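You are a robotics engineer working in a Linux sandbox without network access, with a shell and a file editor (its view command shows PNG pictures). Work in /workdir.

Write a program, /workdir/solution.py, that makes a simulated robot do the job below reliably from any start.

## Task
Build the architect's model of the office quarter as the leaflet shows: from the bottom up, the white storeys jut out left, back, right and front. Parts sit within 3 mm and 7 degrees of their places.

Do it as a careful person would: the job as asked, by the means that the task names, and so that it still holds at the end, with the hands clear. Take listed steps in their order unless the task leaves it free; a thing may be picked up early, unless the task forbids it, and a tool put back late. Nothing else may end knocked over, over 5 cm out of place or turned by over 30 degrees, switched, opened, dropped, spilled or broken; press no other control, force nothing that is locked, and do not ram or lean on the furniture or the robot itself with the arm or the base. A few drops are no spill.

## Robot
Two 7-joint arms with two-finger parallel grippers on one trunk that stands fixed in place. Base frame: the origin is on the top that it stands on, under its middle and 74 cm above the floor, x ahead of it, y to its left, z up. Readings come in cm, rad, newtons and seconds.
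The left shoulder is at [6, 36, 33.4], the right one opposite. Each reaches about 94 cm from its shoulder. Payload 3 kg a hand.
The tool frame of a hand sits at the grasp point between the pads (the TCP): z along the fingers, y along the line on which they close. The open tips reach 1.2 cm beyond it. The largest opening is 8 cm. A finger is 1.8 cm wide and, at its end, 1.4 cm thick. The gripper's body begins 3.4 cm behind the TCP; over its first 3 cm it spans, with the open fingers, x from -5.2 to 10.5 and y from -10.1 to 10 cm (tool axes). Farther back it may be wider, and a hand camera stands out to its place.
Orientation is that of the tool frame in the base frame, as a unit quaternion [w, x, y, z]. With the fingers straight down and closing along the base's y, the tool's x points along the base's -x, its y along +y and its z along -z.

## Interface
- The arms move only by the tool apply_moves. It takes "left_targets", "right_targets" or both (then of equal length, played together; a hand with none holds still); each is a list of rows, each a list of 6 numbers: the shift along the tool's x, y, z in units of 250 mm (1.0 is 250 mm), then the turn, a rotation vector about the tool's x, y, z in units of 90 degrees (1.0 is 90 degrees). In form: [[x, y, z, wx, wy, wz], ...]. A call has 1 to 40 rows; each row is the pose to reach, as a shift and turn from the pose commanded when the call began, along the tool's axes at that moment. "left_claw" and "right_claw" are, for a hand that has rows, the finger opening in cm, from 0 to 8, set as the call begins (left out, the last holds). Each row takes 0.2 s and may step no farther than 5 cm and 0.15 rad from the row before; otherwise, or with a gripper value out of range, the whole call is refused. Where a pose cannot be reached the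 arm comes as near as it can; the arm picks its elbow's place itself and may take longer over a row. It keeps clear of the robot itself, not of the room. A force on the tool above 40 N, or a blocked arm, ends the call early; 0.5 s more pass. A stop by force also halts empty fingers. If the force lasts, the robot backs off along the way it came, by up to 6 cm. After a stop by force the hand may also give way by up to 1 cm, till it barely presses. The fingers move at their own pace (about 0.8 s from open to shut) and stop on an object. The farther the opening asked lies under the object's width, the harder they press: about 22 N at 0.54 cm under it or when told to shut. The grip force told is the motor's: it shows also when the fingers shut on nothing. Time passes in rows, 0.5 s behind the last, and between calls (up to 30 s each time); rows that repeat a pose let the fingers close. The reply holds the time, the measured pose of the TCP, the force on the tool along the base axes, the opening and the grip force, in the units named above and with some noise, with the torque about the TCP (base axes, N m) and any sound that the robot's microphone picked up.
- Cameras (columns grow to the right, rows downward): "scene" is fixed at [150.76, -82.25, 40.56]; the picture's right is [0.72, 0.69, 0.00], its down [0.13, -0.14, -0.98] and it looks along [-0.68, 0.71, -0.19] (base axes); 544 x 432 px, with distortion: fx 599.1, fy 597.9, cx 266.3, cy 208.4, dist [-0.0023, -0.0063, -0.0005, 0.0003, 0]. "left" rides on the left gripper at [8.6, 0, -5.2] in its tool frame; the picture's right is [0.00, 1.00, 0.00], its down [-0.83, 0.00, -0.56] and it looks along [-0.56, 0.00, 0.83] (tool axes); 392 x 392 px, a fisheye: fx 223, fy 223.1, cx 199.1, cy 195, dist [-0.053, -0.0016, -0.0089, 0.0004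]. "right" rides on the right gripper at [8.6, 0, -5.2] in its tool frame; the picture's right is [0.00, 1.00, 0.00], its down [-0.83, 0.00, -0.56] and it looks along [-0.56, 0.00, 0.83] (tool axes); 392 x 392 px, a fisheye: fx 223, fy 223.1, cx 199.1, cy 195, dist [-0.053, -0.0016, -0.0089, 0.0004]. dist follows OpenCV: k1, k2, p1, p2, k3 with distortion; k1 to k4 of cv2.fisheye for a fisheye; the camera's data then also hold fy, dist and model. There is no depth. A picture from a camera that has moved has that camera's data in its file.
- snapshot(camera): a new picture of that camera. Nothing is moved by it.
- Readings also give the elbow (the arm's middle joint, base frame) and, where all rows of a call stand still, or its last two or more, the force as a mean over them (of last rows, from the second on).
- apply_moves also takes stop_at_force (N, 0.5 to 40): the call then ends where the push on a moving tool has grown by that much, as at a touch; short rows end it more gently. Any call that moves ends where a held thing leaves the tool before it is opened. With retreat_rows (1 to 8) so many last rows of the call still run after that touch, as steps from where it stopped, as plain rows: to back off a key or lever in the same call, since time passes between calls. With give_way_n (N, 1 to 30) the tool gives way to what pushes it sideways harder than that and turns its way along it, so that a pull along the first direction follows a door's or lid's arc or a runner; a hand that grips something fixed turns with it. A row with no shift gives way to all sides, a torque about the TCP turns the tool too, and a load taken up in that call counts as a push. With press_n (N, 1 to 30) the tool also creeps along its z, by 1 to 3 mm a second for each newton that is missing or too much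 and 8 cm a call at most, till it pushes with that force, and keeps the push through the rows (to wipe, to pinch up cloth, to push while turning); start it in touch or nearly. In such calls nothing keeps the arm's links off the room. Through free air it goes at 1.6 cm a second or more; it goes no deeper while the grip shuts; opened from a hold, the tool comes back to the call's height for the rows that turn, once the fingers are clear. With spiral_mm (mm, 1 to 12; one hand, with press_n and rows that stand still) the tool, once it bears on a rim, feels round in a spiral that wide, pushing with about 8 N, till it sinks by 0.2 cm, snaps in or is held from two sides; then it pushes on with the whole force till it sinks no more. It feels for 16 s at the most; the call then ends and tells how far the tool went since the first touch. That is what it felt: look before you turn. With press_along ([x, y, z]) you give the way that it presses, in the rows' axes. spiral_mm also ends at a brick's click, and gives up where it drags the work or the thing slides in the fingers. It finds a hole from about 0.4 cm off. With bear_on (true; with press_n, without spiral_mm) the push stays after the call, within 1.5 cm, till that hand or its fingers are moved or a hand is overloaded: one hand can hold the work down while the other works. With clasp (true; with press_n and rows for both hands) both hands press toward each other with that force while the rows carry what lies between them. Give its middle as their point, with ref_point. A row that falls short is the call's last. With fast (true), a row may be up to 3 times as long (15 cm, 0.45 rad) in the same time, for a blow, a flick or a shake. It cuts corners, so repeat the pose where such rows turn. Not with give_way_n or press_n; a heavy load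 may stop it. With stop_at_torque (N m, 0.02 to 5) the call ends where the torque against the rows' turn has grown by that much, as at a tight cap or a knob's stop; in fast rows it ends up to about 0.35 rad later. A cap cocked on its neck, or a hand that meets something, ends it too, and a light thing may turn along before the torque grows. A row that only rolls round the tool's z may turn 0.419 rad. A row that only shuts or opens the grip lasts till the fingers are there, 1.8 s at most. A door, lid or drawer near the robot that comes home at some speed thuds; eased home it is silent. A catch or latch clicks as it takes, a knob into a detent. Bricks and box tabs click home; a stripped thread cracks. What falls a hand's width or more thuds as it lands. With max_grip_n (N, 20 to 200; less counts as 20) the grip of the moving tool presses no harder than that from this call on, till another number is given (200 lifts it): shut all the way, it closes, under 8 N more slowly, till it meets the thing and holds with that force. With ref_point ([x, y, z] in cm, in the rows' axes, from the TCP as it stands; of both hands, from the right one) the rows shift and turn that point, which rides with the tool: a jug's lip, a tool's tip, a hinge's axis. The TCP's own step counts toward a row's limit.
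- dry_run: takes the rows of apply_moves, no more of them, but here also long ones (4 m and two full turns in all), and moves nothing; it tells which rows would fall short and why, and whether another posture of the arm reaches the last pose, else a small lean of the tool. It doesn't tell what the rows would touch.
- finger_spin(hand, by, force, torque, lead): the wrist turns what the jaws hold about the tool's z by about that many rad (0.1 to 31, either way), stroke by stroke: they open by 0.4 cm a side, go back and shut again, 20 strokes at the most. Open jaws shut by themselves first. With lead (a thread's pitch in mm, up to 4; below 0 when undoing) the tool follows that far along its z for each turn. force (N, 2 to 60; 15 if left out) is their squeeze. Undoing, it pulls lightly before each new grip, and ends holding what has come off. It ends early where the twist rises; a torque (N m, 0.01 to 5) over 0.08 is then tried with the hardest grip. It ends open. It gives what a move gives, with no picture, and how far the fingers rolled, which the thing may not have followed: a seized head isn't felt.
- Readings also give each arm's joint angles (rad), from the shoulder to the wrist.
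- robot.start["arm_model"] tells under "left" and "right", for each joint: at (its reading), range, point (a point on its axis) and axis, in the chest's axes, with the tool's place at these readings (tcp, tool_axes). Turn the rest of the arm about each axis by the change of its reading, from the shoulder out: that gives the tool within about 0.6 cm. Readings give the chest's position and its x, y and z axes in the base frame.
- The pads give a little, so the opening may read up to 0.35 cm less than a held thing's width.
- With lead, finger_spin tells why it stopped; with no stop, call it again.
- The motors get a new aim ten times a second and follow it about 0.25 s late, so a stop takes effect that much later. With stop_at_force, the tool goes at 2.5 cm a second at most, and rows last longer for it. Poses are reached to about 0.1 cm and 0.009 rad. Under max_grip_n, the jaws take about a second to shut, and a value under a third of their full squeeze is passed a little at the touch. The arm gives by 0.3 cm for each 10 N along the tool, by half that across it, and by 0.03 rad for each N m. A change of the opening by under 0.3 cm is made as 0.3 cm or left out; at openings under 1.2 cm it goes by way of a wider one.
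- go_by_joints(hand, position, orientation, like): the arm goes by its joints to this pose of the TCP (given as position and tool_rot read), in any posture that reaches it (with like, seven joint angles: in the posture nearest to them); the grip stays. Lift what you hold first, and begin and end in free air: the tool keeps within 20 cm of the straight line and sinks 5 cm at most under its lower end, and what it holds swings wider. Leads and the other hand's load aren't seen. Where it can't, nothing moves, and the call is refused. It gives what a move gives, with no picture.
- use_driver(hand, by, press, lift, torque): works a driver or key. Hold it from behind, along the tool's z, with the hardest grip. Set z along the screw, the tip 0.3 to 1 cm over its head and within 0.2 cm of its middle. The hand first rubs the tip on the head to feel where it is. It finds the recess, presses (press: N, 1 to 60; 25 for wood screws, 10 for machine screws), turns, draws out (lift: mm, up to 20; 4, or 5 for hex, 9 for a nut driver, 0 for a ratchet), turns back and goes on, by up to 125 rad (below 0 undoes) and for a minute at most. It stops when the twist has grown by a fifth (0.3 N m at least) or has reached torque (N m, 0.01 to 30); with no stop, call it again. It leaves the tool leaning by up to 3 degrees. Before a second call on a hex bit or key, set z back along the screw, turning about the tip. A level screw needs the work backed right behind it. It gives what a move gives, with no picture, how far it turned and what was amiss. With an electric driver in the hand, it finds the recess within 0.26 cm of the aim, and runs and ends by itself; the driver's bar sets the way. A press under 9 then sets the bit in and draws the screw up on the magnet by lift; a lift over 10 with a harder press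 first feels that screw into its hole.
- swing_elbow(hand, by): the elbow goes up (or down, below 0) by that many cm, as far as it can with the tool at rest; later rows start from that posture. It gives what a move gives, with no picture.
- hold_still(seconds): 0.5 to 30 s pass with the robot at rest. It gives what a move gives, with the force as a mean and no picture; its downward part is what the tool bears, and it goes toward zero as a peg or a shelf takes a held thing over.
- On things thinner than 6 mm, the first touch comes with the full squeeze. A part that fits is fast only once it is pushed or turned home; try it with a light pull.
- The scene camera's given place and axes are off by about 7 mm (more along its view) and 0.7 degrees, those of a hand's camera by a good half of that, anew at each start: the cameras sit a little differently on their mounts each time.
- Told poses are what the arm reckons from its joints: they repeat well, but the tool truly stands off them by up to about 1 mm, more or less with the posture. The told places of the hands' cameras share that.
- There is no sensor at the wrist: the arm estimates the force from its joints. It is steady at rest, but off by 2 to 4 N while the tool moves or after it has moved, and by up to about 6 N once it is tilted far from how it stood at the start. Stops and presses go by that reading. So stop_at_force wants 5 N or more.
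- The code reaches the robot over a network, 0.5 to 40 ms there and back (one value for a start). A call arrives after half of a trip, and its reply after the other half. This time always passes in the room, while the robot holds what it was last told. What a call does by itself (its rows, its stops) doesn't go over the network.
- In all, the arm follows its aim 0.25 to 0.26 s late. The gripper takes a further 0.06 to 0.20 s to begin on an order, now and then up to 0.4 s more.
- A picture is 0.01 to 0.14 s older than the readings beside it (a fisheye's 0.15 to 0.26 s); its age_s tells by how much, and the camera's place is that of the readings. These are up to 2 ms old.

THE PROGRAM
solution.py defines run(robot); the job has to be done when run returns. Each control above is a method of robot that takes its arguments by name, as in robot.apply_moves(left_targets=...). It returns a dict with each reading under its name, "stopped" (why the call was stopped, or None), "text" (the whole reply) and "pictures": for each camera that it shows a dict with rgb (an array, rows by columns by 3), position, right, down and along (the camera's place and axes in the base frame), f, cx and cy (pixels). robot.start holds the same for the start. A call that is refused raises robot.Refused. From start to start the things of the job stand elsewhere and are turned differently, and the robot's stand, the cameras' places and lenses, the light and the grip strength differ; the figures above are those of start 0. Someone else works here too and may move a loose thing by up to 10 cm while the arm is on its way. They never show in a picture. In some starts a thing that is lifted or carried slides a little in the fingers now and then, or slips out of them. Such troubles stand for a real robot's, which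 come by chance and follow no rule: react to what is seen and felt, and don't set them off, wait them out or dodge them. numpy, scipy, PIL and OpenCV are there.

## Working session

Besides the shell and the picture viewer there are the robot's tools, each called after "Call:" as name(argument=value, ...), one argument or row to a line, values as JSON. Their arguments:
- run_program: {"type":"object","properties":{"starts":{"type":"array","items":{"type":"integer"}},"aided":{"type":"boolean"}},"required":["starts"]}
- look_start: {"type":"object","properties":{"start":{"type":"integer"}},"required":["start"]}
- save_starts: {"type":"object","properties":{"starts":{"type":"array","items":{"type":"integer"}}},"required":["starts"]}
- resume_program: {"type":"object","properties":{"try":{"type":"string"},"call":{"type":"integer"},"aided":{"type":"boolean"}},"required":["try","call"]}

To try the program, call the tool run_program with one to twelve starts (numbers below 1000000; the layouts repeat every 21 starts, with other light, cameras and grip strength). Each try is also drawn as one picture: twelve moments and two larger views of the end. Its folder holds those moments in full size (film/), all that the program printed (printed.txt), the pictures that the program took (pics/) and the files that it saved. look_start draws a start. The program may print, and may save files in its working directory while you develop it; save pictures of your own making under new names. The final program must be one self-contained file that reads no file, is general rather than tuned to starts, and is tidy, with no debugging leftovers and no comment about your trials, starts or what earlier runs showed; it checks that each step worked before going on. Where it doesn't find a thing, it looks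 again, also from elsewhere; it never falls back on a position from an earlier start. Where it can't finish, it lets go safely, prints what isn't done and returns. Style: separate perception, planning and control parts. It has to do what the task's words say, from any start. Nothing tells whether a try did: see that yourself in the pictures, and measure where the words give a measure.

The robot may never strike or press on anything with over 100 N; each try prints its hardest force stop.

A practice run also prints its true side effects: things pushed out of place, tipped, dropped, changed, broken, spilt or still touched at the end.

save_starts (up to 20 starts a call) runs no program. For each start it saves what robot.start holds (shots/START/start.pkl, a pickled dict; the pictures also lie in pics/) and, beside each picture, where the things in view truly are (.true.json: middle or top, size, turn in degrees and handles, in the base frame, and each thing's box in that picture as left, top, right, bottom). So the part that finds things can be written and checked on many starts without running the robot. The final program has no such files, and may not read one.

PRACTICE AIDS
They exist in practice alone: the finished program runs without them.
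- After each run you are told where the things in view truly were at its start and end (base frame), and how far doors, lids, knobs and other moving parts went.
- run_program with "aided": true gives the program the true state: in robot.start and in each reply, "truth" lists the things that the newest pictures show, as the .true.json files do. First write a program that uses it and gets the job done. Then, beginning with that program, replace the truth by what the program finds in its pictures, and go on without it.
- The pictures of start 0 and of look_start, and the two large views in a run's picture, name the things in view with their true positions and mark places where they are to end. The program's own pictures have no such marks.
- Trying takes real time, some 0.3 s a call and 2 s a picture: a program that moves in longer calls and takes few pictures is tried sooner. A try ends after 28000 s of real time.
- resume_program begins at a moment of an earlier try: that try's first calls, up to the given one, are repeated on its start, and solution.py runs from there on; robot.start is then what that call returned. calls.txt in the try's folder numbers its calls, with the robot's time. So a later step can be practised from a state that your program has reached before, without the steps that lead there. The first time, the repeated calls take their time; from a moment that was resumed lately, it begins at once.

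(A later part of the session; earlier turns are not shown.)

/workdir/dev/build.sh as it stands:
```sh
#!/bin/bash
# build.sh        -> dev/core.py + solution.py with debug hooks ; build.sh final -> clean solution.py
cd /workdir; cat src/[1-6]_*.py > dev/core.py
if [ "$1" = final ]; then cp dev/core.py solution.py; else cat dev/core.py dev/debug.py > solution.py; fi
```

```bash
cd /workdir; cat src/4_planning.py
```

```text
# ======================================================================================
# Planning
# ======================================================================================

POINTING_DOWN = np.diag([-1.0, 1.0, -1.0])
PAD_MIDDLE = 0.33
STAND_OFF = 7.0
HOVER = 1.2
LEAST_GAP, CRUISE_GAP, CRUISE_FLOOR = 0.1, 1.5, 7.5
FREE_AIR, FREE_REACH = 36.0, 52.0
ROW_SHIFT, ROW_TURN = 4.5, 0.135
HANDOVER_COST, BLIND_COST, DETOUR_COST = 6.0, 8.0, 17.0

# The hand behind its fingers, in the tool frame and with a margin: palm, plug box, camera, its stalk and wrist.
HAND_BACK = Body.wrapped([
    Solid([(x * half, y * 10.4, z) for x in (-1, 1) for y in (-1, 1) for half, z in ((2.15, -3.3), (3.3, -10.5))]),
    Solid.box((-5.45, -2.0, -8.3), (-2.0, 2.0, -4.15)),
    Solid.box((6.9, -1.6, -8.5), (10.85, 1.6, -4.6)),
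    Solid.box((2.0, -1.3, -10.3), (8.5, 1.3, -6.3)),
    Solid.box((-4.7, -9.8, -16.3), (4.7, 9.8, -10.5)),
    Solid.box((-5.2, -5.2, -27), (5.2, 5.2, -16.3))], 1.6)

# Balls that make up the forearm: each one's share of the way from the elbow to the wrist, and its bulge to the side.
LINK_BALLS = ((0, 0), (0.25, 0), (0.5, 0), (0.75, 0), (1, 0), (0.54, 3.0), (0.77, 5.5), (1, 7.5))
LINK_RADIUS = 6.5

# The arms keep out of the room that the cameras do not survey, and off the side where the other one is parked.
UNSEEN = Body([Solid.box((-200, 65.3, 0), (200, 200, 200)), Solid.box((-200, -200, 0), (200, -65.3, 200)),
               Solid.box((-200, -200, 0), (-14.5, 200, 200))])
CROSS_REACH, SIDE_REACH = 35.0, 63.6


@lru_cache(maxsize=None)
def hand_body(opening):
    return Body.joined([Body.wrapped(finger_solids(opening), 0.5), HAND_BACK])


@lru_cache(maxsize=None)
def hand_corners(opening):
    return np.vstack([solid.corners for solid in finger_solids(opening)[::3] + HAND_BACK.solids])


class Grasp:
    """A way to hold a part: the tool's pose in the part's frame, and the width between the pads."""

    def __init__(self, shape, hold, width, cost=0.0, firm=True):
        self.shape, self.hold, self.width, self.cost, self.firm = shape, hold, width, cost, firm
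        self.hand = hand_body(round(width, 1))

    @cached_property
    def fits(self):
        """Whether the hand touches the part with its pads only."""
        body, ajar = self.shape.body, hand_body(round(min(8.0, self.width + 0.6), 1))
        return (body.gap(hand_body(round(self.width + 0.2, 1)), self.hold) > 0.02
                and all(body.gap(ajar, backed(self.hold, distance)) > 0.1 for distance in (0.7, 1.5, 3)))

    @cached_property
    def hides_trunk(self):
        """Whether the hand's camera sees a tree so much from above that the crown covers the trunk."""
        return self.shape is TREE and degrees_between(transform(self.hold, CAMERA_MOUNT[:3, 3]) - 0.7 * EZ, EZ) < 30


# An arm at a part that lies at a frame, with the opening for the way there and back.
Stance = namedtuple("Stance", "cost arm frame grasp opening")
# A part's way from where it is taken to where it is left, which is its seat or a free spot. With a
# handover, the meeting holds the stances of the giver and the taker.
Plan = namedtuple("Plan", "cost thing pick meeting drop seats")
# What a hand holds, with the grasp as it is now and as it was at first.
Load = namedtuple("Load", "thing grasp first_grasp")


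class Arm:
    """An arm's kinematics, with its latest readings and what it holds."""

    def __init__(self, side, model, chest):
        self.side, self.camera = side, Camera()
        self.rest, self.limits = np.array(model["at"]), np.array(model["range"])
        self.points, self.axes = transform(chest, model["point"]), np.array(model["axis"]) @ chest[:3, :3].T
        self.rest_tool = chest @ pose(model["tcp"], np.array(model["tool_axes"]).T)
        self.shoulder = self.points[0]
        self.outward = np.sign(self.shoulder[1])
        self.parking = pose(self.shoulder + (44, 11 * self.outward + 3, -3), turn(EZ, -90 * self.outward) @ POINTING_DOWN)
        self.tool = self.commanded = self.rest_tool
        self.joints, self.opening, self.squeeze, self.bearing, self.load = self.rest, 8.0, 0.0, 0.0, None

    def forward(self, joints):
        """For each row of joint angles the tool's rotation and position, and the joints' points and axes."""
        rotation, shift = np.tile(np.eye(3), (len(joints), 1, 1)), np.zeros((len(joints), 3))
        turns = Rotation.from_rotvec(((joints - self.rest)[..., None] * self.axes).reshape(-1, 3)).as_matrix().reshape(-1, 7, 3, 3)
        points, axes = np.zeros((2, len(joints), 7, 3))
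        for joint in range(7):
            points[:, joint], axes[:, joint] = rotation @ self.points[joint] + shift, rotation @ self.axes[joint]
            rotation = rotation @ turns[:, joint]
            shift = points[:, joint] - rotation @ self.points[joint]
        return rotation @ self.rest_tool[:3, :3], rotation @ self.rest_tool[:3, 3] + shift, points, axes

    def solve(self, tools, joints, rounds, raising=0.0):
        """Moves rows of joint angles towards tool poses, raising the elbow at a rate; also tells which arrived."""
        for _ in range(rounds):
            rotation, position, points, axes = self.forward(joints)
            error = np.c_[(tools[:, :3, 3] - position) / 40, Rotation.from_matrix(tools[:, :3, :3] @ rotation.transpose(0, 2, 1)).as_rotvec()]
            size = np.linalg.norm(error, axis=1)
            if size.max() < 0.004:
                break
            jacobian = np.concatenate([np.cross(axes, position[:, None] - points) / 40, axes], 2)
            pull = -raising * joints * (0, 0, 1, 0, 0, 0, 0) * np.clip(10 * size, 0, 1)[:, None]
            wanted = error * np.minimum(1, 0.3 / (size + 1e-9))[:, None] - np.einsum("njk,nj->nk", jacobian, pull)
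            square = jacobian.transpose(0, 2, 1) @ jacobian + 0.002 * np.eye(6)
            joints = joints + pull + (jacobian @ np.linalg.solve(square, wanted[..., None]))[..., 0]
        return joints, size < 0.01

    def postures(self, tools):
        """Joint angles for tool poses, with the elbow up; also tells which poses they reach."""
        joints = np.tile([0, 0.45, 0, 1.95, 0, 0.8, 0], (len(tools), 1))
        joints[:, 0] = np.radians(heading(tools[:, :3, 3] - self.shoulder)) * self.axes[0, 2]
        rotation, _, _, axes = self.forward(joints)
        joints[:, 6] = np.radians(wrapped_degrees(tool_yaw(tools[:, :3, :3]) - tool_yaw(rotation))) * np.sign(axes[:, 6, 2])
        joints, reached = self.solve(tools, joints, 16, 0.15)
        middle = self.limits[6].mean()
        joints[:, 6] = middle + np.radians(wrapped_degrees(np.degrees(joints[:, 6] - middle)))
        return joints, reached

    def slack(self, joints):
        """The least angle by which the joints stay off their limits and the elbow off its full stretch."""
        return np.minimum(np.minimum(joints - self.limits[:, 0], self.limits[:, 1] - joints).min(1), joints[:, 3] - 0.55)

    def links(self, joints):
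        """The middles of balls that make up the elbow and the forearm."""
        _, _, points, axes = self.forward(joints)
        elbow, wrist = points[:, 3], points[:, 5]
        forearm = [elbow + share * (wrist - elbow) - bulge * axes[:, 5] for share, bulge in LINK_BALLS]
        return np.stack(forearm + [points[:, 2]], 1)

    @staticmethod
    def links_clear(links, obstacles):
        return obstacles.distances(links.reshape(-1, 3), LINK_RADIUS).reshape(len(links), -1).min(1) >= LINK_RADIUS

    def strain(self, tools, obstacles):
        """A cost for each tool pose, without end where the arm cannot take it."""
        joints, reached = self.postures(tools)
        slack, links = self.slack(joints), self.links(joints)
        cost = 4 * (1 - slack / 0.7).clip(0) ** 2 + (1 - joints[:, 5] / 0.3).clip(0) + 0.3 * joints[:, 4] ** 2
        cost += (np.linalg.norm(tools[:, :2, 3] - self.shoulder[:2], axis=1) / 80) ** 2 + 0.03 * joints[:, 6] ** 2
        sides = np.c_[tools[:, 1, :3] @ hand_corners(8.0).T + tools[:, 1, 3:], links[:, :, 1] - LINK_RADIUS * self.outward]
        inside = ((-self.outward * sides).max(1) < CROSS_REACH) & ((self.outward * sides).max(1) < SIDE_REACH)
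        return np.where(reached & (slack > 0.15) & inside & self.links_clear(links, obstacles), cost, np.inf)

    def can_follow(self, tools, obstacles):
        """Whether the arm gets through the tool poses from its present posture, no nearer to limits than it is now."""
        joints = [self.joints[None]]
        least = min(0.03, self.slack(joints[0])[0] - 0.02)
        for tool in tools:
            step, reached = self.solve(tool[None], joints[-1], 5)
            if not reached[0] or self.slack(step)[0] < least:
                return False
            joints.append(step)
        gaps = obstacles.distances(self.links(np.vstack(joints)).reshape(-1, 3), LINK_RADIUS).reshape(len(joints), -1)
        return gaps.min() >= gaps[0].min() - 0.5

    @property
    def sag(self):
        """How far the elbow has wandered round from its highest place, as an angle of the upper arm."""
        return abs(self.joints[2] - self.postures(self.tool[None])[0][0, 2])

    @property
    def is_parked(self):
        return np.linalg.norm(twist_between(self.tool, self.parking) * (1, 1, 1, 10, 10, 10)) < 2

    @property
    def load_frame(self):
        return self.tool @ inverse(self.load.grasp.hold)

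    def hold_at(self, frame):
        """Notes that the load is at a frame now."""
        thing, grasp, first_grasp = self.load
        self.load = Load(thing, Grasp(thing.shape, inverse(frame) @ self.tool, grasp.width), first_grasp)
        thing.move_to(frame)

    @property
    def holding(self):
        """The stance in which the arm holds its load now."""
        return Stance(0.0, self, self.load_frame, self.load.grasp, None)

    def moving_body(self, opening=None):
        """The hand with its load, in the tool frame."""
        hand = hand_body(round(self.opening if opening is None else opening, 1))
        return Body.joined([hand, self.load.thing.shape.body.placed(inverse(self.load.grasp.hold))]) if self.load else hand

    def standing_body(self):
        """The hand with its load, and the forearm, where they are now."""
        balls = [Solid.box(link - LINK_RADIUS * 0.8, link + LINK_RADIUS * 0.8) for link in self.links(self.joints[None])[0]]
        return Body.joined([self.moving_body().placed(self.tool), Body(balls)])


def swing_vectors(rotations):
    """The rotation vectors that lean a tool from straight down to its direction."""
    along = rotations[..., 2]
    return unit(np.cross(-EZ, along)) * np.arccos(np.clip(-along[..., 2:], -1, 1))


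def tool_yaw(rotations):
    upright = Rotation.from_rotvec(-swing_vectors(rotations)).as_matrix() @ rotations
    return heading(-upright[..., 0])


def eased(rows):
    """Shares of a way that takes so many rows at full speed, with slower rows at both ends."""
    for count in itertools.count(1):
        steps = np.minimum(0.3 * np.minimum(np.arange(count) + 1, count - np.arange(count)), 1)
        if steps.sum() >= rows:
            return np.cumsum(steps) / steps.sum()


def leg(start, end, long_way=False, stride=ROW_SHIFT):
    """Tool poses from start to end; the tool turns about the vertical the short way round, or the long."""
    swings = swing_vectors(np.array([start[:3, :3], end[:3, :3]]))
    yaw = tool_yaw(start[:3, :3])
    spin = wrapped_degrees(tool_yaw(end[:3, :3]) - yaw)
    spin -= 360 * np.sign(spin) * long_way
    shift = end[:3, 3] - start[:3, 3]
    rows = max(np.linalg.norm(shift) / stride, (np.radians(abs(spin)) + np.linalg.norm(swings[1] - swings[0])) / ROW_TURN)
    return [pose(start[:3, 3] + share * shift, Rotation.from_rotvec(swings[0] + share * (swings[1] - swings[0])).as_matrix()
                 @ turn(EZ, yaw + share * spin) @ POINTING_DOWN) for share in eased(rows) if rows > 0.003]


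@lru_cache(maxsize=None)
def grasps(shape):
    result = []
    for grip in shape.grips:
        for closing in [EY] if grip.closing is None else [grip.closing, -grip.closing]:
            for pitch, setback in itertools.product(range(0, 360, 15), grip.setbacks):
                along = turn(closing, pitch) @ (EZ if closing[2] == 0 else EX)
                hold = pose(grip.point - (PAD_MIDDLE + setback) * along, np.c_[np.cross(closing, along), closing, along])
                result.append(Grasp(shape, hold, grip.width, grip.cost + 0.8 * setback, grip.firm))
    return result


def crowding(gap, comfort=0.8):
    return 3 * max(0.0, 1 - gap / comfort) ** 2


def approach(obstacles, tool, width, least=LEAST_GAP):
    """The cost of bringing the hand to a tool pose along its fingers and closing it there, with the best opening."""
    if obstacles.gap(hand_body(round(width, 1)), tool) < least:
        return np.inf, None
    options = [(np.inf, None)]
    for margin, cost in ((1.8, 0), (1.1, 0.4), (0.6, 1.5)):
        opening = round(min(8.0, width + margin), 1)
        hand = hand_body(opening)
        if cost < min(options)[0] and obstacles.gap(hand, tool) >= least:
            gap = min(obstacles.gap(hand, backed(tool, distance)) for distance in (0.5, 1.5, 3, 5, STAND_OFF))
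            if gap >= least:
                options.append((cost + crowding(gap - least + LEAST_GAP), opening))
    return min(options)


@lru_cache(maxsize=None)
def pairings(give, take):
    """Ways for two hands to hold a part at once, as cost, the taker's turn about the part and both openings."""
    options, giving = [], give.hand.placed(give.hold)
    for symmetry in give.shape.symmetries[::3 if give.shape.is_round else 1]:
        hold = symmetry @ take.hold
        if 55 < degrees_between(hold[:3, 2], give.hold[:3, 2]) < 140:
            cost, opening = approach(giving, hold, take.width, 0.35)
            more, release = approach(take.hand.placed(hold), give.hold, give.width, 0.35) if opening else (0, None)
            if release:
                options.append((cost + more + 0.7 * (1 - hold[:3, 0] @ give.hold[:3, 2]), symmetry, opening, release))
    return sorted(options, key=lambda option: option[0])


def rolled_level(shape, frame):
    """A round part's pose, turned about its own axis so that its y lies level."""
    level = np.cross(EZ, frame[:3, 2])
    if not shape.is_round or np.linalg.norm(level) < 0.02:
        return frame
    return pose(frame[:3, 3], np.c_[np.cross(unit(level), frame[:3, 2]), unit(level), frame[:3, 2]])


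class Site:
    """The frames at which a part is taken or may be left, and the arms' stances there.

    The tool leans no more than the steepest angle, keeps the least gap, and should have the focus in sight.
    """

    def __init__(self, shape, frames, obstacles, steepest, costs=0.0, focus=None, least=LEAST_GAP, blind_cost=0.0):
        self.shape, self.frames, self.obstacles, self.steepest, self.costs = shape, frames, obstacles, steepest, costs
        self.focus, self.least, self.blind_cost = focus, least, blind_cost
        self.stances, self.approaches, self.variant_costs = {}, {}, {}
< truncated lines 289-395 >
...Way(body, obstacles, escapes), backed(arm.tool, out), backed(goal, back)
            leaving, arriving = way.near(arm.tool, start, arm.tool), way.near(end, goal, goal)
            if leaving is not None and arriving is not None:
                for tools in itertools.islice(way.over(start, end), 8):
                    if arm.can_follow(leaving + tools + arriving + [goal], way.obstacles):
                        return leaving + tools + arriving
        return None

    def way_up(self, arm):
        """Tool poses into free air well away from the shoulder, whatever the elbow does on the way; else None."""
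        way = Way(arm.moving_body(), Body.joined([self.obstacles(), self.other(arm).standing_body()]), True)
        outward = (arm.tool[:3, 3] - arm.shoulder) * (1, 1, 0)
        above = raised(arm.tool, max(0, FREE_AIR - arm.tool[2, 3]))
        further = shifted(above, unit(outward) * max(0, FREE_REACH - np.linalg.norm(outward)))
        return next(itertools.chain(way.over(arm.tool, further), [way.near(arm.tool, above, arm.tool)]))

    def viewpoints(self, arms, eye, target, yaw=None):
        """Arms and tool poses that put a camera at the eye and look at the target, the easiest first."""
        obstacles, options = self.obstacles(), []
        uprights = yaws(30, yaw or 0, (yaw or 0) + 359) @ POINTING_DOWN
        rotations = np.array([rotation_onto(upright @ CAMERA_MOUNT[:3, 2], unit(target - eye)) @ upright for upright in uprights])
        tools = np.array([pose(eye - rotation @ CAMERA_MOUNT[:3, 3], rotation) for rotation in rotations])
        leans = degrees_between(rotations[..., 2], -EZ)
        for arm in arms:
            wish = tool_yaw(arm.tool[:3, :3]) if yaw is None else yaw
            costs = arm.strain(tools, obstacles) + np.where(leans < 46, (leans / 40) ** 2, np.inf)
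            costs += np.abs(wrapped_degrees(tool_yaw(rotations) - wish)) / (120 if yaw is None else 20)
            costs += np.linalg.norm(arm.tool[:3, 3] - eye) / 40
            body = arm.moving_body(8.0 if arm.load is None else None)
            options += [(cost, arm, tool) for cost, tool in zip(costs, tools) if cost < np.inf
                        and obstacles.gap(body, tool) >= CRUISE_GAP and transform(tool, body.skin)[:, 2].min() >= CRUISE_FLOOR]
        return [option[1:] for option in sorted(options, key=lambda option: option[0])]

    def note_failure(self, stance):
        self.failures.append((stance.arm, stance.frame @ stance.grasp.hold))

    def doubted(self, stance):
        """The stance, at a higher cost for each time that one like it has failed."""
        if stance.frame is None:
            return stance
        twists = [twist_between(tool, stance.frame @ stance.grasp.hold) for arm, tool in self.failures if arm is stance.arm]
        alike = sum(np.linalg.norm(twist[:3]) < 1.5 and np.linalg.norm(twist[3:]) < 0.3 for twist in twists)
        return stance._replace(cost=stance.cost + 2.0 * alike)

    def source(self, thing, ignored=(), least=LEAST_GAP, foreseen=()):
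        frames = rolled_level(thing.shape, thing.frame) @ thing.shape.symmetries
        obstacles = Body.joined([self.obstacles([thing, *ignored]), *foreseen])
        return Site(thing.shape, frames, obstacles, 62, focus=thing.centre + 0.3 * EZ, least=least)

    def seat(self, index, ignored):
        step, aim = STEPS[index], self.world.aim(index)
        return Site(step.shape, aim @ step.shape.symmetries, self.obstacles(ignored), 95,
                    focus=aim[:3, 3] + (step.depth + 0.3) * EZ, blind_cost=BLIND_COST)

    def free_spots(self, thing, shunned, least, holder):
        """A site with the roomiest spots of the board near a part but far from shunned points, and its rests there."""
        shape, board = thing.shape, self.world.board
        spots = transform(board.frame, grid((0, 0, RACK_TOP), BOARD.corners.max(0)[:2] - shape.radius - 2, 1.5))
        others = [solid for solid in self.world.solids(thing) if solid is not board.body.solids[0]]
        room = Body(others).distances(spots, shape.radius + 4) - shape.radius
        costs = 2 * (1 - room / 4) ** 2 + np.linalg.norm(spots - thing.centre, axis=1) / 30 + np.where(room < 0.3, 50, 0)
        for point in shunned:
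            costs += (16 - np.linalg.norm(spots - point, axis=1)).clip(0)
        costs += 2 - self.world.leaflet.body.distances(spots, 12) / 12 - self.world.plinth.body.distances(spots, 12) / 12
        costs += (np.abs(spots[:, 1]) > 45) + (spots[:, 0] < 40)
        if holder:
            costs += (-holder.outward * spots[:, 1] - 16).clip(0)
        rests = [(np.eye(3), 8 * shape.is_peg), (turn(EX, 90), 3), (turn(EX, -90), 3), (turn(EX, 180), 9)]
        frames, frame_costs = [], []
        for _ in range(3):
            spot, cost = spots[costs.argmin()], costs.min()
            costs[np.linalg.norm(spots - spot, axis=1) < 8] = np.inf
            for (rest, rest_cost), yaw in itertools.product(rests[:2] if shape.is_peg else rests, yaws(30)):
                frame = pose(spot - yaw @ rest @ shape.centre, yaw @ rest)
                frame = raised(frame, BOARD_TOP - transform(frame, shape.skin)[:, 2].min())
                if not shape.is_round or shape.is_peg or abs(rest[2, 2]) > 0.5:
                    for symmetry in shape.symmetries[::6 if shape.is_round else 4]:
                        frames.append(frame @ symmetry)
                        frame_costs.append(cost + rest_cost)
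        return Site(shape, np.array(frames), self.obstacles([thing]), 62, np.array(frame_costs), least=least)

    def stances(self, site, budget, target=None, firm=True):
        """The stances at a site within a budget, the cheapest first; with a target, only those that may suit that too."""
        result, sites = [], [site, target] if target else [site]
        for grasp in grasps(site.shape):
            spare = budget - grasp.cost
            if (grasp.firm or not firm) and sum(each.lean_costs(grasp).min() for each in sites) <= spare \
                    and grasp.fits and sum(each.open_costs(grasp).min() for each in sites) <= spare:
                result += [self.doubted(site.stance(arm, grasp)) for arm in self.arms]
        result = [stance._replace(cost=stance.cost + stance.grasp.cost) for stance in result]
        return sorted((stance for stance in result if stance.cost < np.inf), key=lambda stance: stance.cost)

    def meeting(self, thing, give, take):
        """The cost and the two stances for passing a part between the arms, or None."""
        obstacles = self.obstacles([thing])
        for cost, symmetry, opening, release in pairings(give.grasp, take.grasp)[:2]:
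            frames, costs = self.meeting_frames(give, symmetry @ take.grasp.hold)
            sides = [(give.arm, give.grasp.hold), (take.arm, symmetry @ take.grasp.hold)]
            for arm, hold in sides:
                costs += arm.strain(np.r_[frames @ hold, frames @ backed(hold, STAND_OFF)], obstacles).reshape(2, -1).max(0) / 2
            for index in np.argsort(costs)[:np.isfinite(costs).sum()]:
                tools = [frames[index] @ hold for _, hold in sides]
                if all(obstacles.gap(hand_body(4.0), tool) >= CRUISE_GAP + 0.4
                       and transform(tool, HAND_BACK.skin)[:, 2].min() > CRUISE_FLOOR for tool in tools):
                    return cost + costs[index], (give._replace(frame=frames[index], opening=release),
                                                 take._replace(frame=frames[index] @ symmetry, opening=opening))
        return None

    def meeting_frames(self, give, other_hold):
        """Poses of a part in the air, with their costs, at which the two hands that hold it form a V."""
        ours, theirs = give.grasp.hold[:3, 2], other_hold[:3, 2]
        up, aside = -unit(ours + theirs), unit(theirs - ours) * give.arm.outward
        upright = np.array([np.cross(aside, up), aside, up])
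        frames, costs = [], []
        for spot, height, yaw, lean in itertools.product(grid(self.world.board.centre * (1, 0, 0), (0, 12), 12),
                                                         (15, 21, 32), (-25, 0, 25), (0, 20)):
            rotation = turn(EZ, yaw) @ turn(EY, lean) @ upright
            frames.append(pose(spot + height * EZ - rotation @ give.grasp.hold[:3, 3], rotation))
            costs.append((height - 15) / 12 + 0.5 * (np.linalg.norm((spot - self.world.plinth.centre)[:2]) < 14))
        return np.array(frames), np.array(costs)

    def direct_plans(self, thing, picks, target, seats):
        drops = [self.doubted(target.stance(pick.arm, pick.grasp)) for pick in picks]
        return [Plan(pick.cost + drop.cost, thing, pick, None, drop, seats) for pick, drop in zip(picks, drops) if drop.cost < np.inf]

    def handover_plans(self, thing, picks, drops, budget):
        pairs = [(pick.cost + drop.cost + HANDOVER_COST, pick, drop) for pick in picks for drop in drops if pick.arm is not drop.arm]
        plans = []
        for cost, pick, drop in sorted(pairs, key=lambda pair: pair[0])[:150]:
            if cost > budget or len(plans) >= 4:
                break
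            meeting = self.meeting(thing, pick, drop)
            if meeting:
                plans.append(Plan(cost + meeting[0], thing, pick, meeting[1], drop, True))
        return plans

    def plan_seating(self, index, things, ignored=(), held=None):
        """The cheapest plan that takes one of the things, or the one held in a stance, to a step's seat."""
        sites = [(thing, None if held else self.source(thing, ignored), self.seat(index, [thing, *ignored])) for thing in things]
        best = None
        for budget in (0.7, 2, 4, 7, 11, 16):
            plans = []
            for thing, source, target in sites:
                plans += self.direct_plans(thing, [held] if held else self.stances(source, budget, target), target, True)
                if budget > HANDOVER_COST:
                    spare = (budget - HANDOVER_COST) / 2 + 1
                    picks = [held] if held else self.stances(source, spare)
                    plans += self.handover_plans(thing, picks, self.stances(target, spare), budget + 3)
            best = min(plans, key=lambda plan: plan.cost, default=None)
            if best and best.cost <= 1.2 * budget + 1.8:
                break
        return best

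    def plan_set_down(self, thing, held=None, shunned=(), least=LEAST_GAP):
        """The cheapest plan that takes a thing, or the one held in a stance, to a free spot."""
        target = self.free_spots(thing, shunned, least if held else LEAST_GAP, held and held.arm)
        source = None if held else self.source(thing, least=least)
        for budget in (3, 7, 12):
            picks = [held] if held else self.stances(source, budget, firm=False)
            picks = [pick for arm in self.arms for pick in [pick for pick in picks if pick.arm is arm][:4]]
            plans = self.direct_plans(thing, picks, target, False)
            if plans:
                return min(plans, key=lambda plan: plan.cost)
        return None

    def plan_straightening(self, index):
        """The cheapest stance at the crown of a leaning tree from which it can be set upright, or None."""
        thing = self.world.seated[index]
        site, righting = self.source(thing), self.world.righting(index, thing.frame)
        for stance in (stance for budget in (0.7, 2, 4, 7, 12) for stance in self.stances(site, budget)):
            tool, width = righting @ stance.frame @ stance.grasp.hold, stance.grasp.width
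            if width > 4 * PEG_RADIUS and approach(site.obstacles, tool, width)[1]:
                return stance
        return None

    def in_the_way(self, thing, frame, heights):
        """The loose parts that a thing would meet on its way straight up from a frame."""
        return [other for other in self.world.loose if other is not thing
                and min(other.body.gap(thing.shape.body, raised(frame, height)) for height in heights)
                < (min(other.body.gap(thing.shape.body, frame), 0) - 0.2 if heights[0] else 0.2)]

    def crowd_round(self, index, things):
        """The loose parts that keep the hand from the best way to do a step, and the points where they do."""
        wish = self.plan_seating(index, things, self.world.loose)
        if wish is None:
            return [], []
        stances = wish.pick, wish.drop
        return [other for other in self.world.loose if other is not wish.thing and any(
            approach(other.body, stance.frame @ stance.grasp.hold, stance.grasp.width)[0] > 2 for stance in stances)
        ], [stance.frame[:3, 3] for stance in stances]

    def detours(self, index, free, covers, desperate):
        """Plans, or None for each that fails, that make a step easier by moving a part to a free spot."""
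        for thing in covers:
            yield self.plan_set_down(thing)
        for thing in free:
            yield None if thing.moves else self.plan_set_down(thing)
        crowd, points = self.crowd_round(index, free)
        for thing in sorted(crowd, key=lambda thing: thing.moves):
            yield None if thing.moves > 1 else self.plan_set_down(thing, shunned=points)
        for least, thing in itertools.product((0.0, -0.2), covers + free + crowd) if desperate else ():
            yield self.plan_set_down(thing, shunned=[thing.centre], least=least)

    def plan_rescue(self, thing):
        """A plan that takes a part away if the growing model would shut it in; else None."""
        world = self.world
        if world.plinth.body.distances(thing.centre[None], 12)[0] >= 12:
            return None
        last = max(index for index, step in enumerate(STEPS) if step.shape is thing.shape)
        model = [STEPS[index].shape.body.placed(world.place(index)) for index in range(last)]
        site = self.source(thing, world.loose, foreseen=model)
        for stance in (stance for budget in (0.5, 3, 7, 10) for stance in self.stances(site, budget, firm=False)):
            if approach(Body.joined([UNSEEN, *model]), stance.frame @ stance.grasp.hold, stance.grasp.width, 0.5)[1]:
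                return None
        return self.plan_set_down(thing)

    def plan_step(self, index):
        """The next thing to carry for a step: its part, or first a part to a spot where it is not in the way."""
        kind = [thing for thing in self.world.loose if thing.shape is STEPS[index].shape]
        covers = {thing: self.in_the_way(thing, self.world.aim(index), (0, 1.5, 3))
                  + self.in_the_way(thing, thing.frame, (0.7, 1.5, 3)) for thing in kind}
        free = [thing for thing in kind if not covers[thing]]
        plan = self.plan_seating(index, free)
        if plan and plan.cost < DETOUR_COST:
            return plan
        covers = list(dict.fromkeys(other for thing in kind for other in covers[thing]))
        return next(filter(None, self.detours(index, free, covers, plan is None)), plan)
```

```bash
cd /workdir; cat src/5_control.py; cat dev/ff.sh dev/lr.py; cat dev/debug.py
```

```text
# ======================================================================================
# Control
# ======================================================================================

TOUCH_FORCE, PRESS_FORCE = 8.0, 20.0
SQUEEZE = 1.0
GIVE_PER_NEWTON = 0.03


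class Trouble(Exception):
    """Something did not go as planned. The spot, if there is one, is where to look again."""

    def __init__(self, text, spot=None):
        super().__init__(text)
        self.spot = spot


class Moved(Trouble):
    """A thing is not where it was."""


class Missed(Trouble):
    """A hand did not get hold of a part."""


class NoWay(Trouble):
    """A hand has no clear way to its goal."""


class Driver:
    """Moves the arms and keeps their readings."""

    def __init__(self, robot):
        self.robot = robot
        start = robot.start
        chest = pose(start["chest position"], np.array(start["chest axes"]).T)
        self.arms = [Arm(side, start["arm_model"][side], chest) for side in ("left", "right")]
        self.read(start)
        for arm in self.arms:
            arm.commanded = arm.tool

    def read(self, reply):
        for arm in self.arms:
            rotation = Rotation.from_quat(np.roll(reply[f"{arm.side}_tool_rot"], -1)).as_matrix()
            arm.tool, arm.joints = pose(reply[f"{arm.side}_position"], rotation), np.array(reply[f"{arm.side}_joint angles"])
            arm.opening, arm.squeeze = reply[f"{arm.side}_opening"], reply[f"{arm.side}_grasp_force"]
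            arm.bearing = reply[f"{arm.side}_ft_force"][2]

    def picture(self, arm):
        return View(self.robot.snapshot(camera=arm.side)["pictures"][arm.side], arm.camera, arm.tool, arm.opening)

    @staticmethod
    def grips(arm, width):
        return arm.squeeze > 5 and max(width - 0.6, 0.08) < arm.opening < width + 0.4

    def check_loads(self):
        for arm in self.arms:
            if arm.load and not self.grips(arm, arm.load.grasp.width):
                name, spot, arm.load = arm.load.thing.shape.name, arm.load_frame[:3, 3], None
                raise Trouble(f"the {name} slipped out of the fingers", spot)

    def command(self, name, **arguments):
        """Makes a call and takes in its readings. Returns why it was stopped, or None."""
        try:
            reply = getattr(self.robot, name)(**arguments)
        except self.robot.Refused as refusal:
            raise Trouble(f"a move was refused: {refusal}") from refusal
        self.read(reply)
        return reply["stopped"]

    def play(self, arm, tools, opening=None, **options):
        """Runs through tool poses, in as few calls as may be. Returns why it was stopped, or None.

        Rows count from the pose last commanded, which is reckoned from both the rows and the readings.
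        """
        if opening is not None:
            options[f"{arm.side}_claw"] = float(np.clip(opening, 0, 8))
        while tools:
            steps = inverse(arm.commanded) @ np.array(tools[:40])
            spins = Rotation.from_matrix(steps[:, :3, :3]).as_rotvec()
            count = np.argmax(np.r_[np.linalg.norm(spins, axis=1) > 2.6, True])
            rows = np.c_[steps[:, :3, 3] / 25, spins / (np.pi / 2)][:count].round(7)
            stopped = self.command("apply_moves", **{f"{arm.side}_targets": rows.tolist()}, **options)
            short = twist_between(arm.tool, tools[count - 1])
            if np.linalg.norm(short[:3]) > 0.8 or np.linalg.norm(short[3:]) > 0.05:
                stopped = stopped or "the arm fell short"
            arm.commanded = arm.tool if stopped else twisted(arm.tool, 0.65 * short, arm.tool[:3, 3])
            self.check_loads()
            if stopped:
                return stopped
            tools = tools[count:]
        return None

    def travel(self, arm, tools, opening=None):
        """Follows tool poses through free air and comes to rest."""
        stopped = self.play(arm, tools + (tools[-1:] or [arm.tool]) * 2, opening)
        if stopped:
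            raise Trouble(f"the {arm.side} arm did not get through: {stopped}", arm.tool[:3, 3])

    @staticmethod
    def line(start, goal, stride):
        twist = twist_between(start, goal)
        count = int(np.ceil(max(np.linalg.norm(twist[:3]) / stride, np.linalg.norm(twist[3:]) / 0.05, 1)))
        return [twisted(start, twist * (row + 1) / count, start[:3, 3]) for row in range(count)]

    def glide(self, arm, goal, stride=1.0):
        """Goes straight and slowly to a tool pose, where nothing is expected in the way."""
        self.travel(arm, self.line(arm.commanded, goal, stride))

    def feel(self, arm, goal, stride, force=TOUCH_FORCE):
        """Goes straight towards a tool pose. Tells whether a touch ended that."""
        return bool(self.play(arm, self.line(arm.commanded, goal, stride) + [goal] * 2, stop_at_force=force))

    def feel_round(self, arm, force):
        """Presses straight down and feels round in a spiral for a hole."""
        self.play(arm, [arm.commanded] * 2, press_n=force, spiral_mm=4, press_along=(-EZ @ arm.tool[:3, :3]).tolist())

    def relieve(self, arm, lift=0.0):
        """Raises the hand till it no longer bears on its load, and by a lift more."""
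        rise = np.clip(GIVE_PER_NEWTON * arm.bearing, 0, 0.8) + lift
        if rise > 0.1:
            goal = raised(arm.commanded, rise)
            self.play(arm, self.line(arm.commanded, goal, 0.2) + [goal] * 2)
            arm.commanded = arm.tool

    def raise_elbow(self, arm):
        """Takes up the posture with the elbow on top, at the same tool pose."""
        orientation = np.roll(Rotation.from_matrix(arm.tool[:3, :3]).as_quat(), 1)
        with contextlib.suppress(Trouble):
            self.command("go_by_joints", hand=arm.side, position=arm.tool[:3, 3].tolist(), orientation=orientation.tolist(),
                         like=arm.postures(arm.tool[None])[0][0].tolist())
        arm.commanded = arm.tool
        self.check_loads()

    def set_opening(self, arm, opening):
        self.play(arm, [arm.commanded] * 2, opening)

    def close_on(self, arm, width):
        """Closes the fingers on a thing of a width. Tells whether they hold it."""
        self.set_opening(arm, width - SQUEEZE)
        if not self.grips(arm, width):
            self.command("hold_still", seconds=1.0)
        return self.grips(arm, width)

    def release(self, arm, opening):
        arm.load = None
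        self.set_opening(arm, opening)
        if arm.opening < opening - 0.3:
            self.command("hold_still", seconds=1.0)


#!/bin/bash
# ff.sh NAME... : fake runs, two at a time
cd /workdir; bash dev/build.sh; cd dev; export OMP_NUM_THREADS=1
printf '%s\n' "$@" | xargs -P2 -I{} sh -c 'n=$(echo {} | cut -d" " -f1); timeout 900 python3 fake.py {} > /tmp/out_$n.txt 2>&1'
for a in "$@"; do n=$(echo $a | cut -d" " -f1); cut -c1-170 /tmp/out_$n.txt | tail -n 12; done
from data import *
SH={s.name:s for s in KIT}
class R: pass
def arms_of(s=0):
    r=R(); r.start=pickle.load(open(f'/workdir/shots/{s}/start.pkl','rb')); return Driver(r).arms
class Run:
    def __init__(s,d,cal=-1):
        s.d=d if d[0]=='/' else '/workdir/runs/'+d; s.P=[pickle.load(open(f,'rb')) for f in sorted(glob.glob(s.d+'/v*.pkl'))]
        s.cams={'left':Camera(),'right':Camera()}
        for p in s.P:
            s.cams[p['side']].correction=p['correction']; s.cams[p['side']].white=p['white']
            for k,(c,w) in p.get('cams',{}).items(): s.cams[k].correction,s.cams[k].white=c,w
    def view(s,n):
        p=s.P[n]; v=View(p['pic'],s.cams[p['side']],p['tool'],p['opening']); v.pic=p['pic']; v.truth=p['truth']; v.n=n; return v
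    def world(s,n):
        w=s.P[n]['world']; W=World()
        W.board,W.leaflet,W.plinth=Thing(BOARD,w['board']),Thing(LEAFLET,w['leaflet']),Thing(PLINTH,w['plinth'])
        W.loose=[Thing(SH[a],f,sc) for a,f,sc in w['loose']]; W.seated={i:Thing(STEPS[i].shape,f) for i,f in w['seated'].items()}
        return W
    def planner(s,n):
        W=s.world(n); arms=arms_of()
        for a in arms:
            q=s.P[n]['arms'][a.side]; a.tool,a.joints,a.opening=q['tool'],q['joints'],q['opening']; a.camera=s.cams[a.side]
            if q["load"]: g=Grasp(SH[q["load"][0]],*q["load"][1:]); a.load=Load(Thing(SH[q["load"][0]],a.tool@inverse(q["load"][1])),g,g)
        return W,arms,Planner(W,arms)
    def show(s,ns,k=2,box=None,cols=3,wn=None):
        ims=[]
        for n in ns:
            W=s.world(wn if wn is not None else min(n+1,len(s.P)-1)); it=[(t.shape,t.frame) for t in W.loose+list(W.seated.values())+[W.plinth]]
            for q in s.P[n]['arms'].values():
                if q['load']: it.append((SH[q['load'][0]],q['tool']@inverse(q['load'][1])))
            im=overlay(s.view(n),it,k,box); cv2.putText(im,str(n),(3,14),0,.5,(255,255,255)); ims.append(im)
        vis.sheet(ims,cols)


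# ---------------- DEBUG ----------------
import pickle, time, traceback, sys
np.set_printoptions(precision=2, suppress=True, linewidth=200)
DBG = dict(n=0, calls=0, truth=None, t0=time.time(), log=None, builder=None)
def log(*a):
    DBG['log'].write('[%d c%d p%d] ' % (time.time() - DBG['t0'], DBG['calls'], DBG['n']) + ' '.join(str(x) for x in a) + '\n'); DBG['log'].flush()
def fs(f):
    return '%s lean %.1f yaw %.1f' % (f[:3, 3], degrees_between(f[:3, 2], EZ), heading(f[:3, 0]))
def vs_truth(shape, frame):
    T = [t for t in DBG['truth'] or [] if shape.name in t['name']]
    if not T: return ''
    c = transform(frame, shape.centre); t = min(T, key=lambda t: np.linalg.norm(c - t['centre']))
    d = c - t['centre']
    if np.linalg.norm(d) > 3: return 'truth far'
    per = 360 / (shape.symmetry or 1e9)
    return 'truth d %s tilt %s/%.1f dyaw %.1f' % (d, t['tilt'], degrees_between(frame[:3, 2], EZ), (heading(frame[:3, 0]) - t['yaw'] + per / 2) % per - per / 2)
class Spy:
    def __init__(s, r): s.r = r; s.start = r.start; s.Refused = r.Refused
    def __getattr__(s, k):
        def f(**kw):
            DBG['calls'] += 1
            if DBG['calls'] > 800 or time.time() - DBG['t0'] > 7500: raise RuntimeError('debug limit')
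            rep = getattr(s.r, k)(**kw)
            if k == 'snapshot':
                DBG['truth'] = rep.get('truth'); DBG['pic'] = rep['pictures'][kw['camera']]
            else:
                DBG['reply'] = rep
                if rep.get('stopped'): log('   stopped:', rep['stopped'][:60], '..', rep['stopped'][-90:])
            return rep
        return f
def wrap(cls, name, after=None, before=None):
    old = getattr(cls, name) if cls else globals()[name]
    def new(*a, **k):
        if before: before(*a, **k)
        t = time.process_time(); r = old(*a, **k)
        if after: after(r, time.process_time() - t, *a, **k)
        return r
    if cls: setattr(cls, name, new)
    else: globals()[name] = new
def world_state(w):
    return dict(board=w.board and w.board.frame, leaflet=w.leaflet and w.leaflet.frame, plinth=w.plinth and w.plinth.frame,
                loose=[(t.shape.name, t.frame, t.score) for t in w.loose], seated={i: t.frame for i, t in w.seated.items()})
def _pic(v, dt, drv, arm):
    b = DBG['builder']; v.number = DBG['n']
    pickle.dump(dict(pic=DBG['pic'], truth=DBG['truth'], side=arm.side, tool=arm.tool, opening=arm.opening, joints=arm.joints, correction=arm.camera.correction, white=arm.camera.white, cams={a.side: (a.camera.correction, a.camera.white) for a in b.arms},
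                     world=world_state(b.world), caller=[f.name for f in traceback.extract_stack()[-12:-2] if f.name != 'new'], call=DBG['calls'],
                     arms={a.side: dict(tool=a.tool, joints=a.joints, opening=a.opening, load=a.load and (a.load.thing.shape.name, a.load.grasp.hold, a.load.grasp.width)) for a in b.arms}),
                open('v%03d.pkl' % DBG['n'], 'wb'))
    DBG['n'] += 1
wrap(Driver, 'picture', _pic)
wrap(None, 'scan', lambda r, dt, shape, *a: log('scan', shape.name, '%.2f' % r.score, fs(r.frame), '%.1fs' % dt))
wrap(World, 'calibrate', lambda r, dt, w, v: log('calibrated', fs(w.plinth.frame), [twist_between(np.eye(4), a.camera.correction) * (1, 1, 1, 57, 57, 57) for a in DBG['builder'].arms]))
wrap(World, 'track_layout', lambda r, dt, w, v: log('layout', fs(w.board.frame), fs(w.leaflet.frame)))
wrap(Search, 'find', lambda r, dt, s, shape, n: log('find', shape.name, '%.1fs' % dt, *['\n      %.2f %s %s' % (x.score, fs(x.frame), vs_truth(shape, x.frame)) for x in r]))
wrap(Builder, 'look_closer', lambda r, dt, b, shape, f, n: f and n and log('look_closer', *['\n      %.2f %s %s' % (x.score, fs(x.frame), vs_truth(shape, x.frame)) for x in b.world.loose if x.shape is shape]))
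def ss(s):
    t = s.frame @ s.grasp.hold
    return '%s c%.1f tcp %s lean %.0f yaw %.0f w%.1f o%s hold %s' % (s.arm.side, s.cost, t[:3, 3], degrees_between(t[:3, 2], -EZ), tool_yaw(t[:3, :3]), s.grasp.width, s.opening, s.grasp.hold[:3, 3])
def _plan(p, dt, *a, **k):
    if p is None: return log('PLAN none %.1fs' % dt)
    log('PLAN %s cost %.1f seats %s %.1fs\n      pick %s\n      drop %s' % (p.thing.shape.name, p.cost, p.seats, dt, ss(p.pick), ss(p.drop)), *['\n      meet ' + ss(s) for s in p.meeting or ()])
wrap(Planner, 'plan_step', _plan, lambda p, i: log('==== step', i, STEPS[i].name))
wrap(Planner, 'plan_set_down', _plan)
wrap(Planner, 'plan_rescue', lambda r, dt, p, t: (r or dt > 1.5) and log('RESCUE', t.shape.name, bool(r), '%.1fs' % dt))
wrap(Planner, 'route', lambda r, dt, p, arm, goal, *a: (r is None or dt > 2) and log('route', arm.side, r and len(r), '%.1fs' % dt, goal[:3, 3]))
def _track(r, dt, w, thing, views, *a):
    log('  track', thing.shape.name, 'score %.2f (was %.2f) seen %.0f' % (r.score, thing.score, r.seen), 'moved', twist_between(thing.frame, r.frame, thing.shape.centre) * (1, 1, 1, 57, 57, 57), vs_truth(thing.shape, r.frame))
wrap(World, 'track', _track)
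def _fit(r, dt, shape, *a, **k):
    if shape is PLINTH: DBG['plinth'] = r
wrap(None, 'fit', _fit)
wrap(World, 'track_plinth', lambda r, dt, w, *a: log('  plinth', r, '%.2f seen %.0f' % (DBG['plinth'].score, DBG['plinth'].seen), fs(w.plinth.frame)))
def _held(r, dt, shape, expected, view, *a):
    t = twist_between(expected, r.frame, shape.centre); R = view.tool[:3, :3]
    log('  held', shape.name, 'score %.2f' % r.score, 'moved(tool)', t[:3] @ R, t[3:] @ R * 57, vs_truth(shape, r.frame))
wrap(None, 'measure_held', _held)
wrap(Builder, 'check_offered', lambda r, dt, b, thing, st, views: log('  offered', twist_between(b.planner.other(st.arm).load_frame, thing.frame, thing.shape.centre) * (1, 1, 1, 57, 57, 57), vs_truth(thing.shape, thing.frame)))
wrap(Driver, 'close_on', lambda r, dt, d, arm, w: log('  closed', r, arm.opening, arm.squeeze))
def _feel(r, dt, d, arm, goal, *a):
    rep = DBG['reply']
    log('  feel', r, 'left to go', goal[:3, 3] - arm.tool[:3, 3], 'F', np.array(rep[arm.side + '_ft_force']), arm.load and ('load ' + fs(arm.load_frame)) or '')
wrap(Driver, 'feel', _feel)
wrap(Builder, 'lower', lambda r, dt, b, arm, i, g, f: log('  lower %.2f' % r, 'spiral' * f))
wrap(Builder, 'is_home', lambda r, dt, b, arm, i: log('  stands_home', r, b.off_aim(arm, i), '%.1f' % degrees_between(arm.load_frame[:3, 2], EZ)))
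wrap(Driver, 'relieve', lambda r, dt, d, arm, *a: log('  relieved', a, 'F %.1f' % arm.bearing))
wrap(Builder, 'unwind', before=lambda b, arm: log('UNWIND', arm.side, arm.tool[:3, 3], arm.joints))
wrap(Driver, 'raise_elbow', lambda r, dt, d, arm: log('  elbow', arm.side, arm.joints))
wrap(Builder, 'inspect', before=lambda b, i: log('INSPECT', STEPS[i].name))
wrap(Builder, 'check_model', before=lambda b: log('==== check_model'))
wrap(Builder, 'straighten', before=lambda b, i: log('==== straighten', STEPS[i].name))
wrap(Planner, 'plan_straightening', lambda r, dt, p, i: log('  stance %.1fs' % dt, r and ss(r)))
wrap(Builder, 'measure_crown', lambda r, dt, b, arm, i, v: log('  crown off', -b.off_aim(arm, i)))
wrap(Driver, 'release', before=lambda d, arm, o: arm.load and arm.load.thing.shape is TREE and log('  release crown at', transform(inverse(DBG['builder'].world.plinth.frame) @ arm.load_frame, TREE.anchor), 'F', np.array(DBG['reply'][arm.side + '_ft_force'])))
wrap(Builder, 'refit', lambda r, dt, b, i, v: log('  confirm', STEPS[i].name, r, np.array(b.world.misfit(i, b.world.seated[i].frame))))
wrap(Builder, 'recover', before=lambda b, t: log('TROUBLE', t, t.spot))
wrap(Builder, '__init__', lambda r, dt, b, robot: DBG.update(builder=b))
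_run = run
def run(robot):
    DBG['log'] = open('log.txt', 'w'); DBG['t0'] = time.time()
    try:
        _run(Spy(robot))
    except Exception:
        log(traceback.format_exc()); print(traceback.format_exc()[-600:])
    log('end'); print('%.0f s, %d calls, %d pictures' % (time.time() - DBG['t0'], DBG['calls'], DBG['n']))
```

```bash
cd /workdir/dev; bash ff.sh 008_start8 "009_start1 move=[1,7] slip=[3,9]"
```

```text
The model is built.
187 s, 442 calls, 115 pictures
008_start8 seated 18 sim time 818
upper wing floor: the wing floor is not where it was.
FAKE t225 slips solar roof
FAKE t225 DROP solar roof 0.9
solar roof: the solar roof slipped out of the fingers.
FAKE t346 moves tree [-2.65 -2.58  0.89]
tree 1: the tree is not where it was.
FAKE t419 slips tree
FAKE t419 DROP tree 0.9
tree 2: the tree slipped out of the fingers.
The model is built.
195 s, 472 calls, 129 pictures
009_start1 seated 18 sim time 878
```

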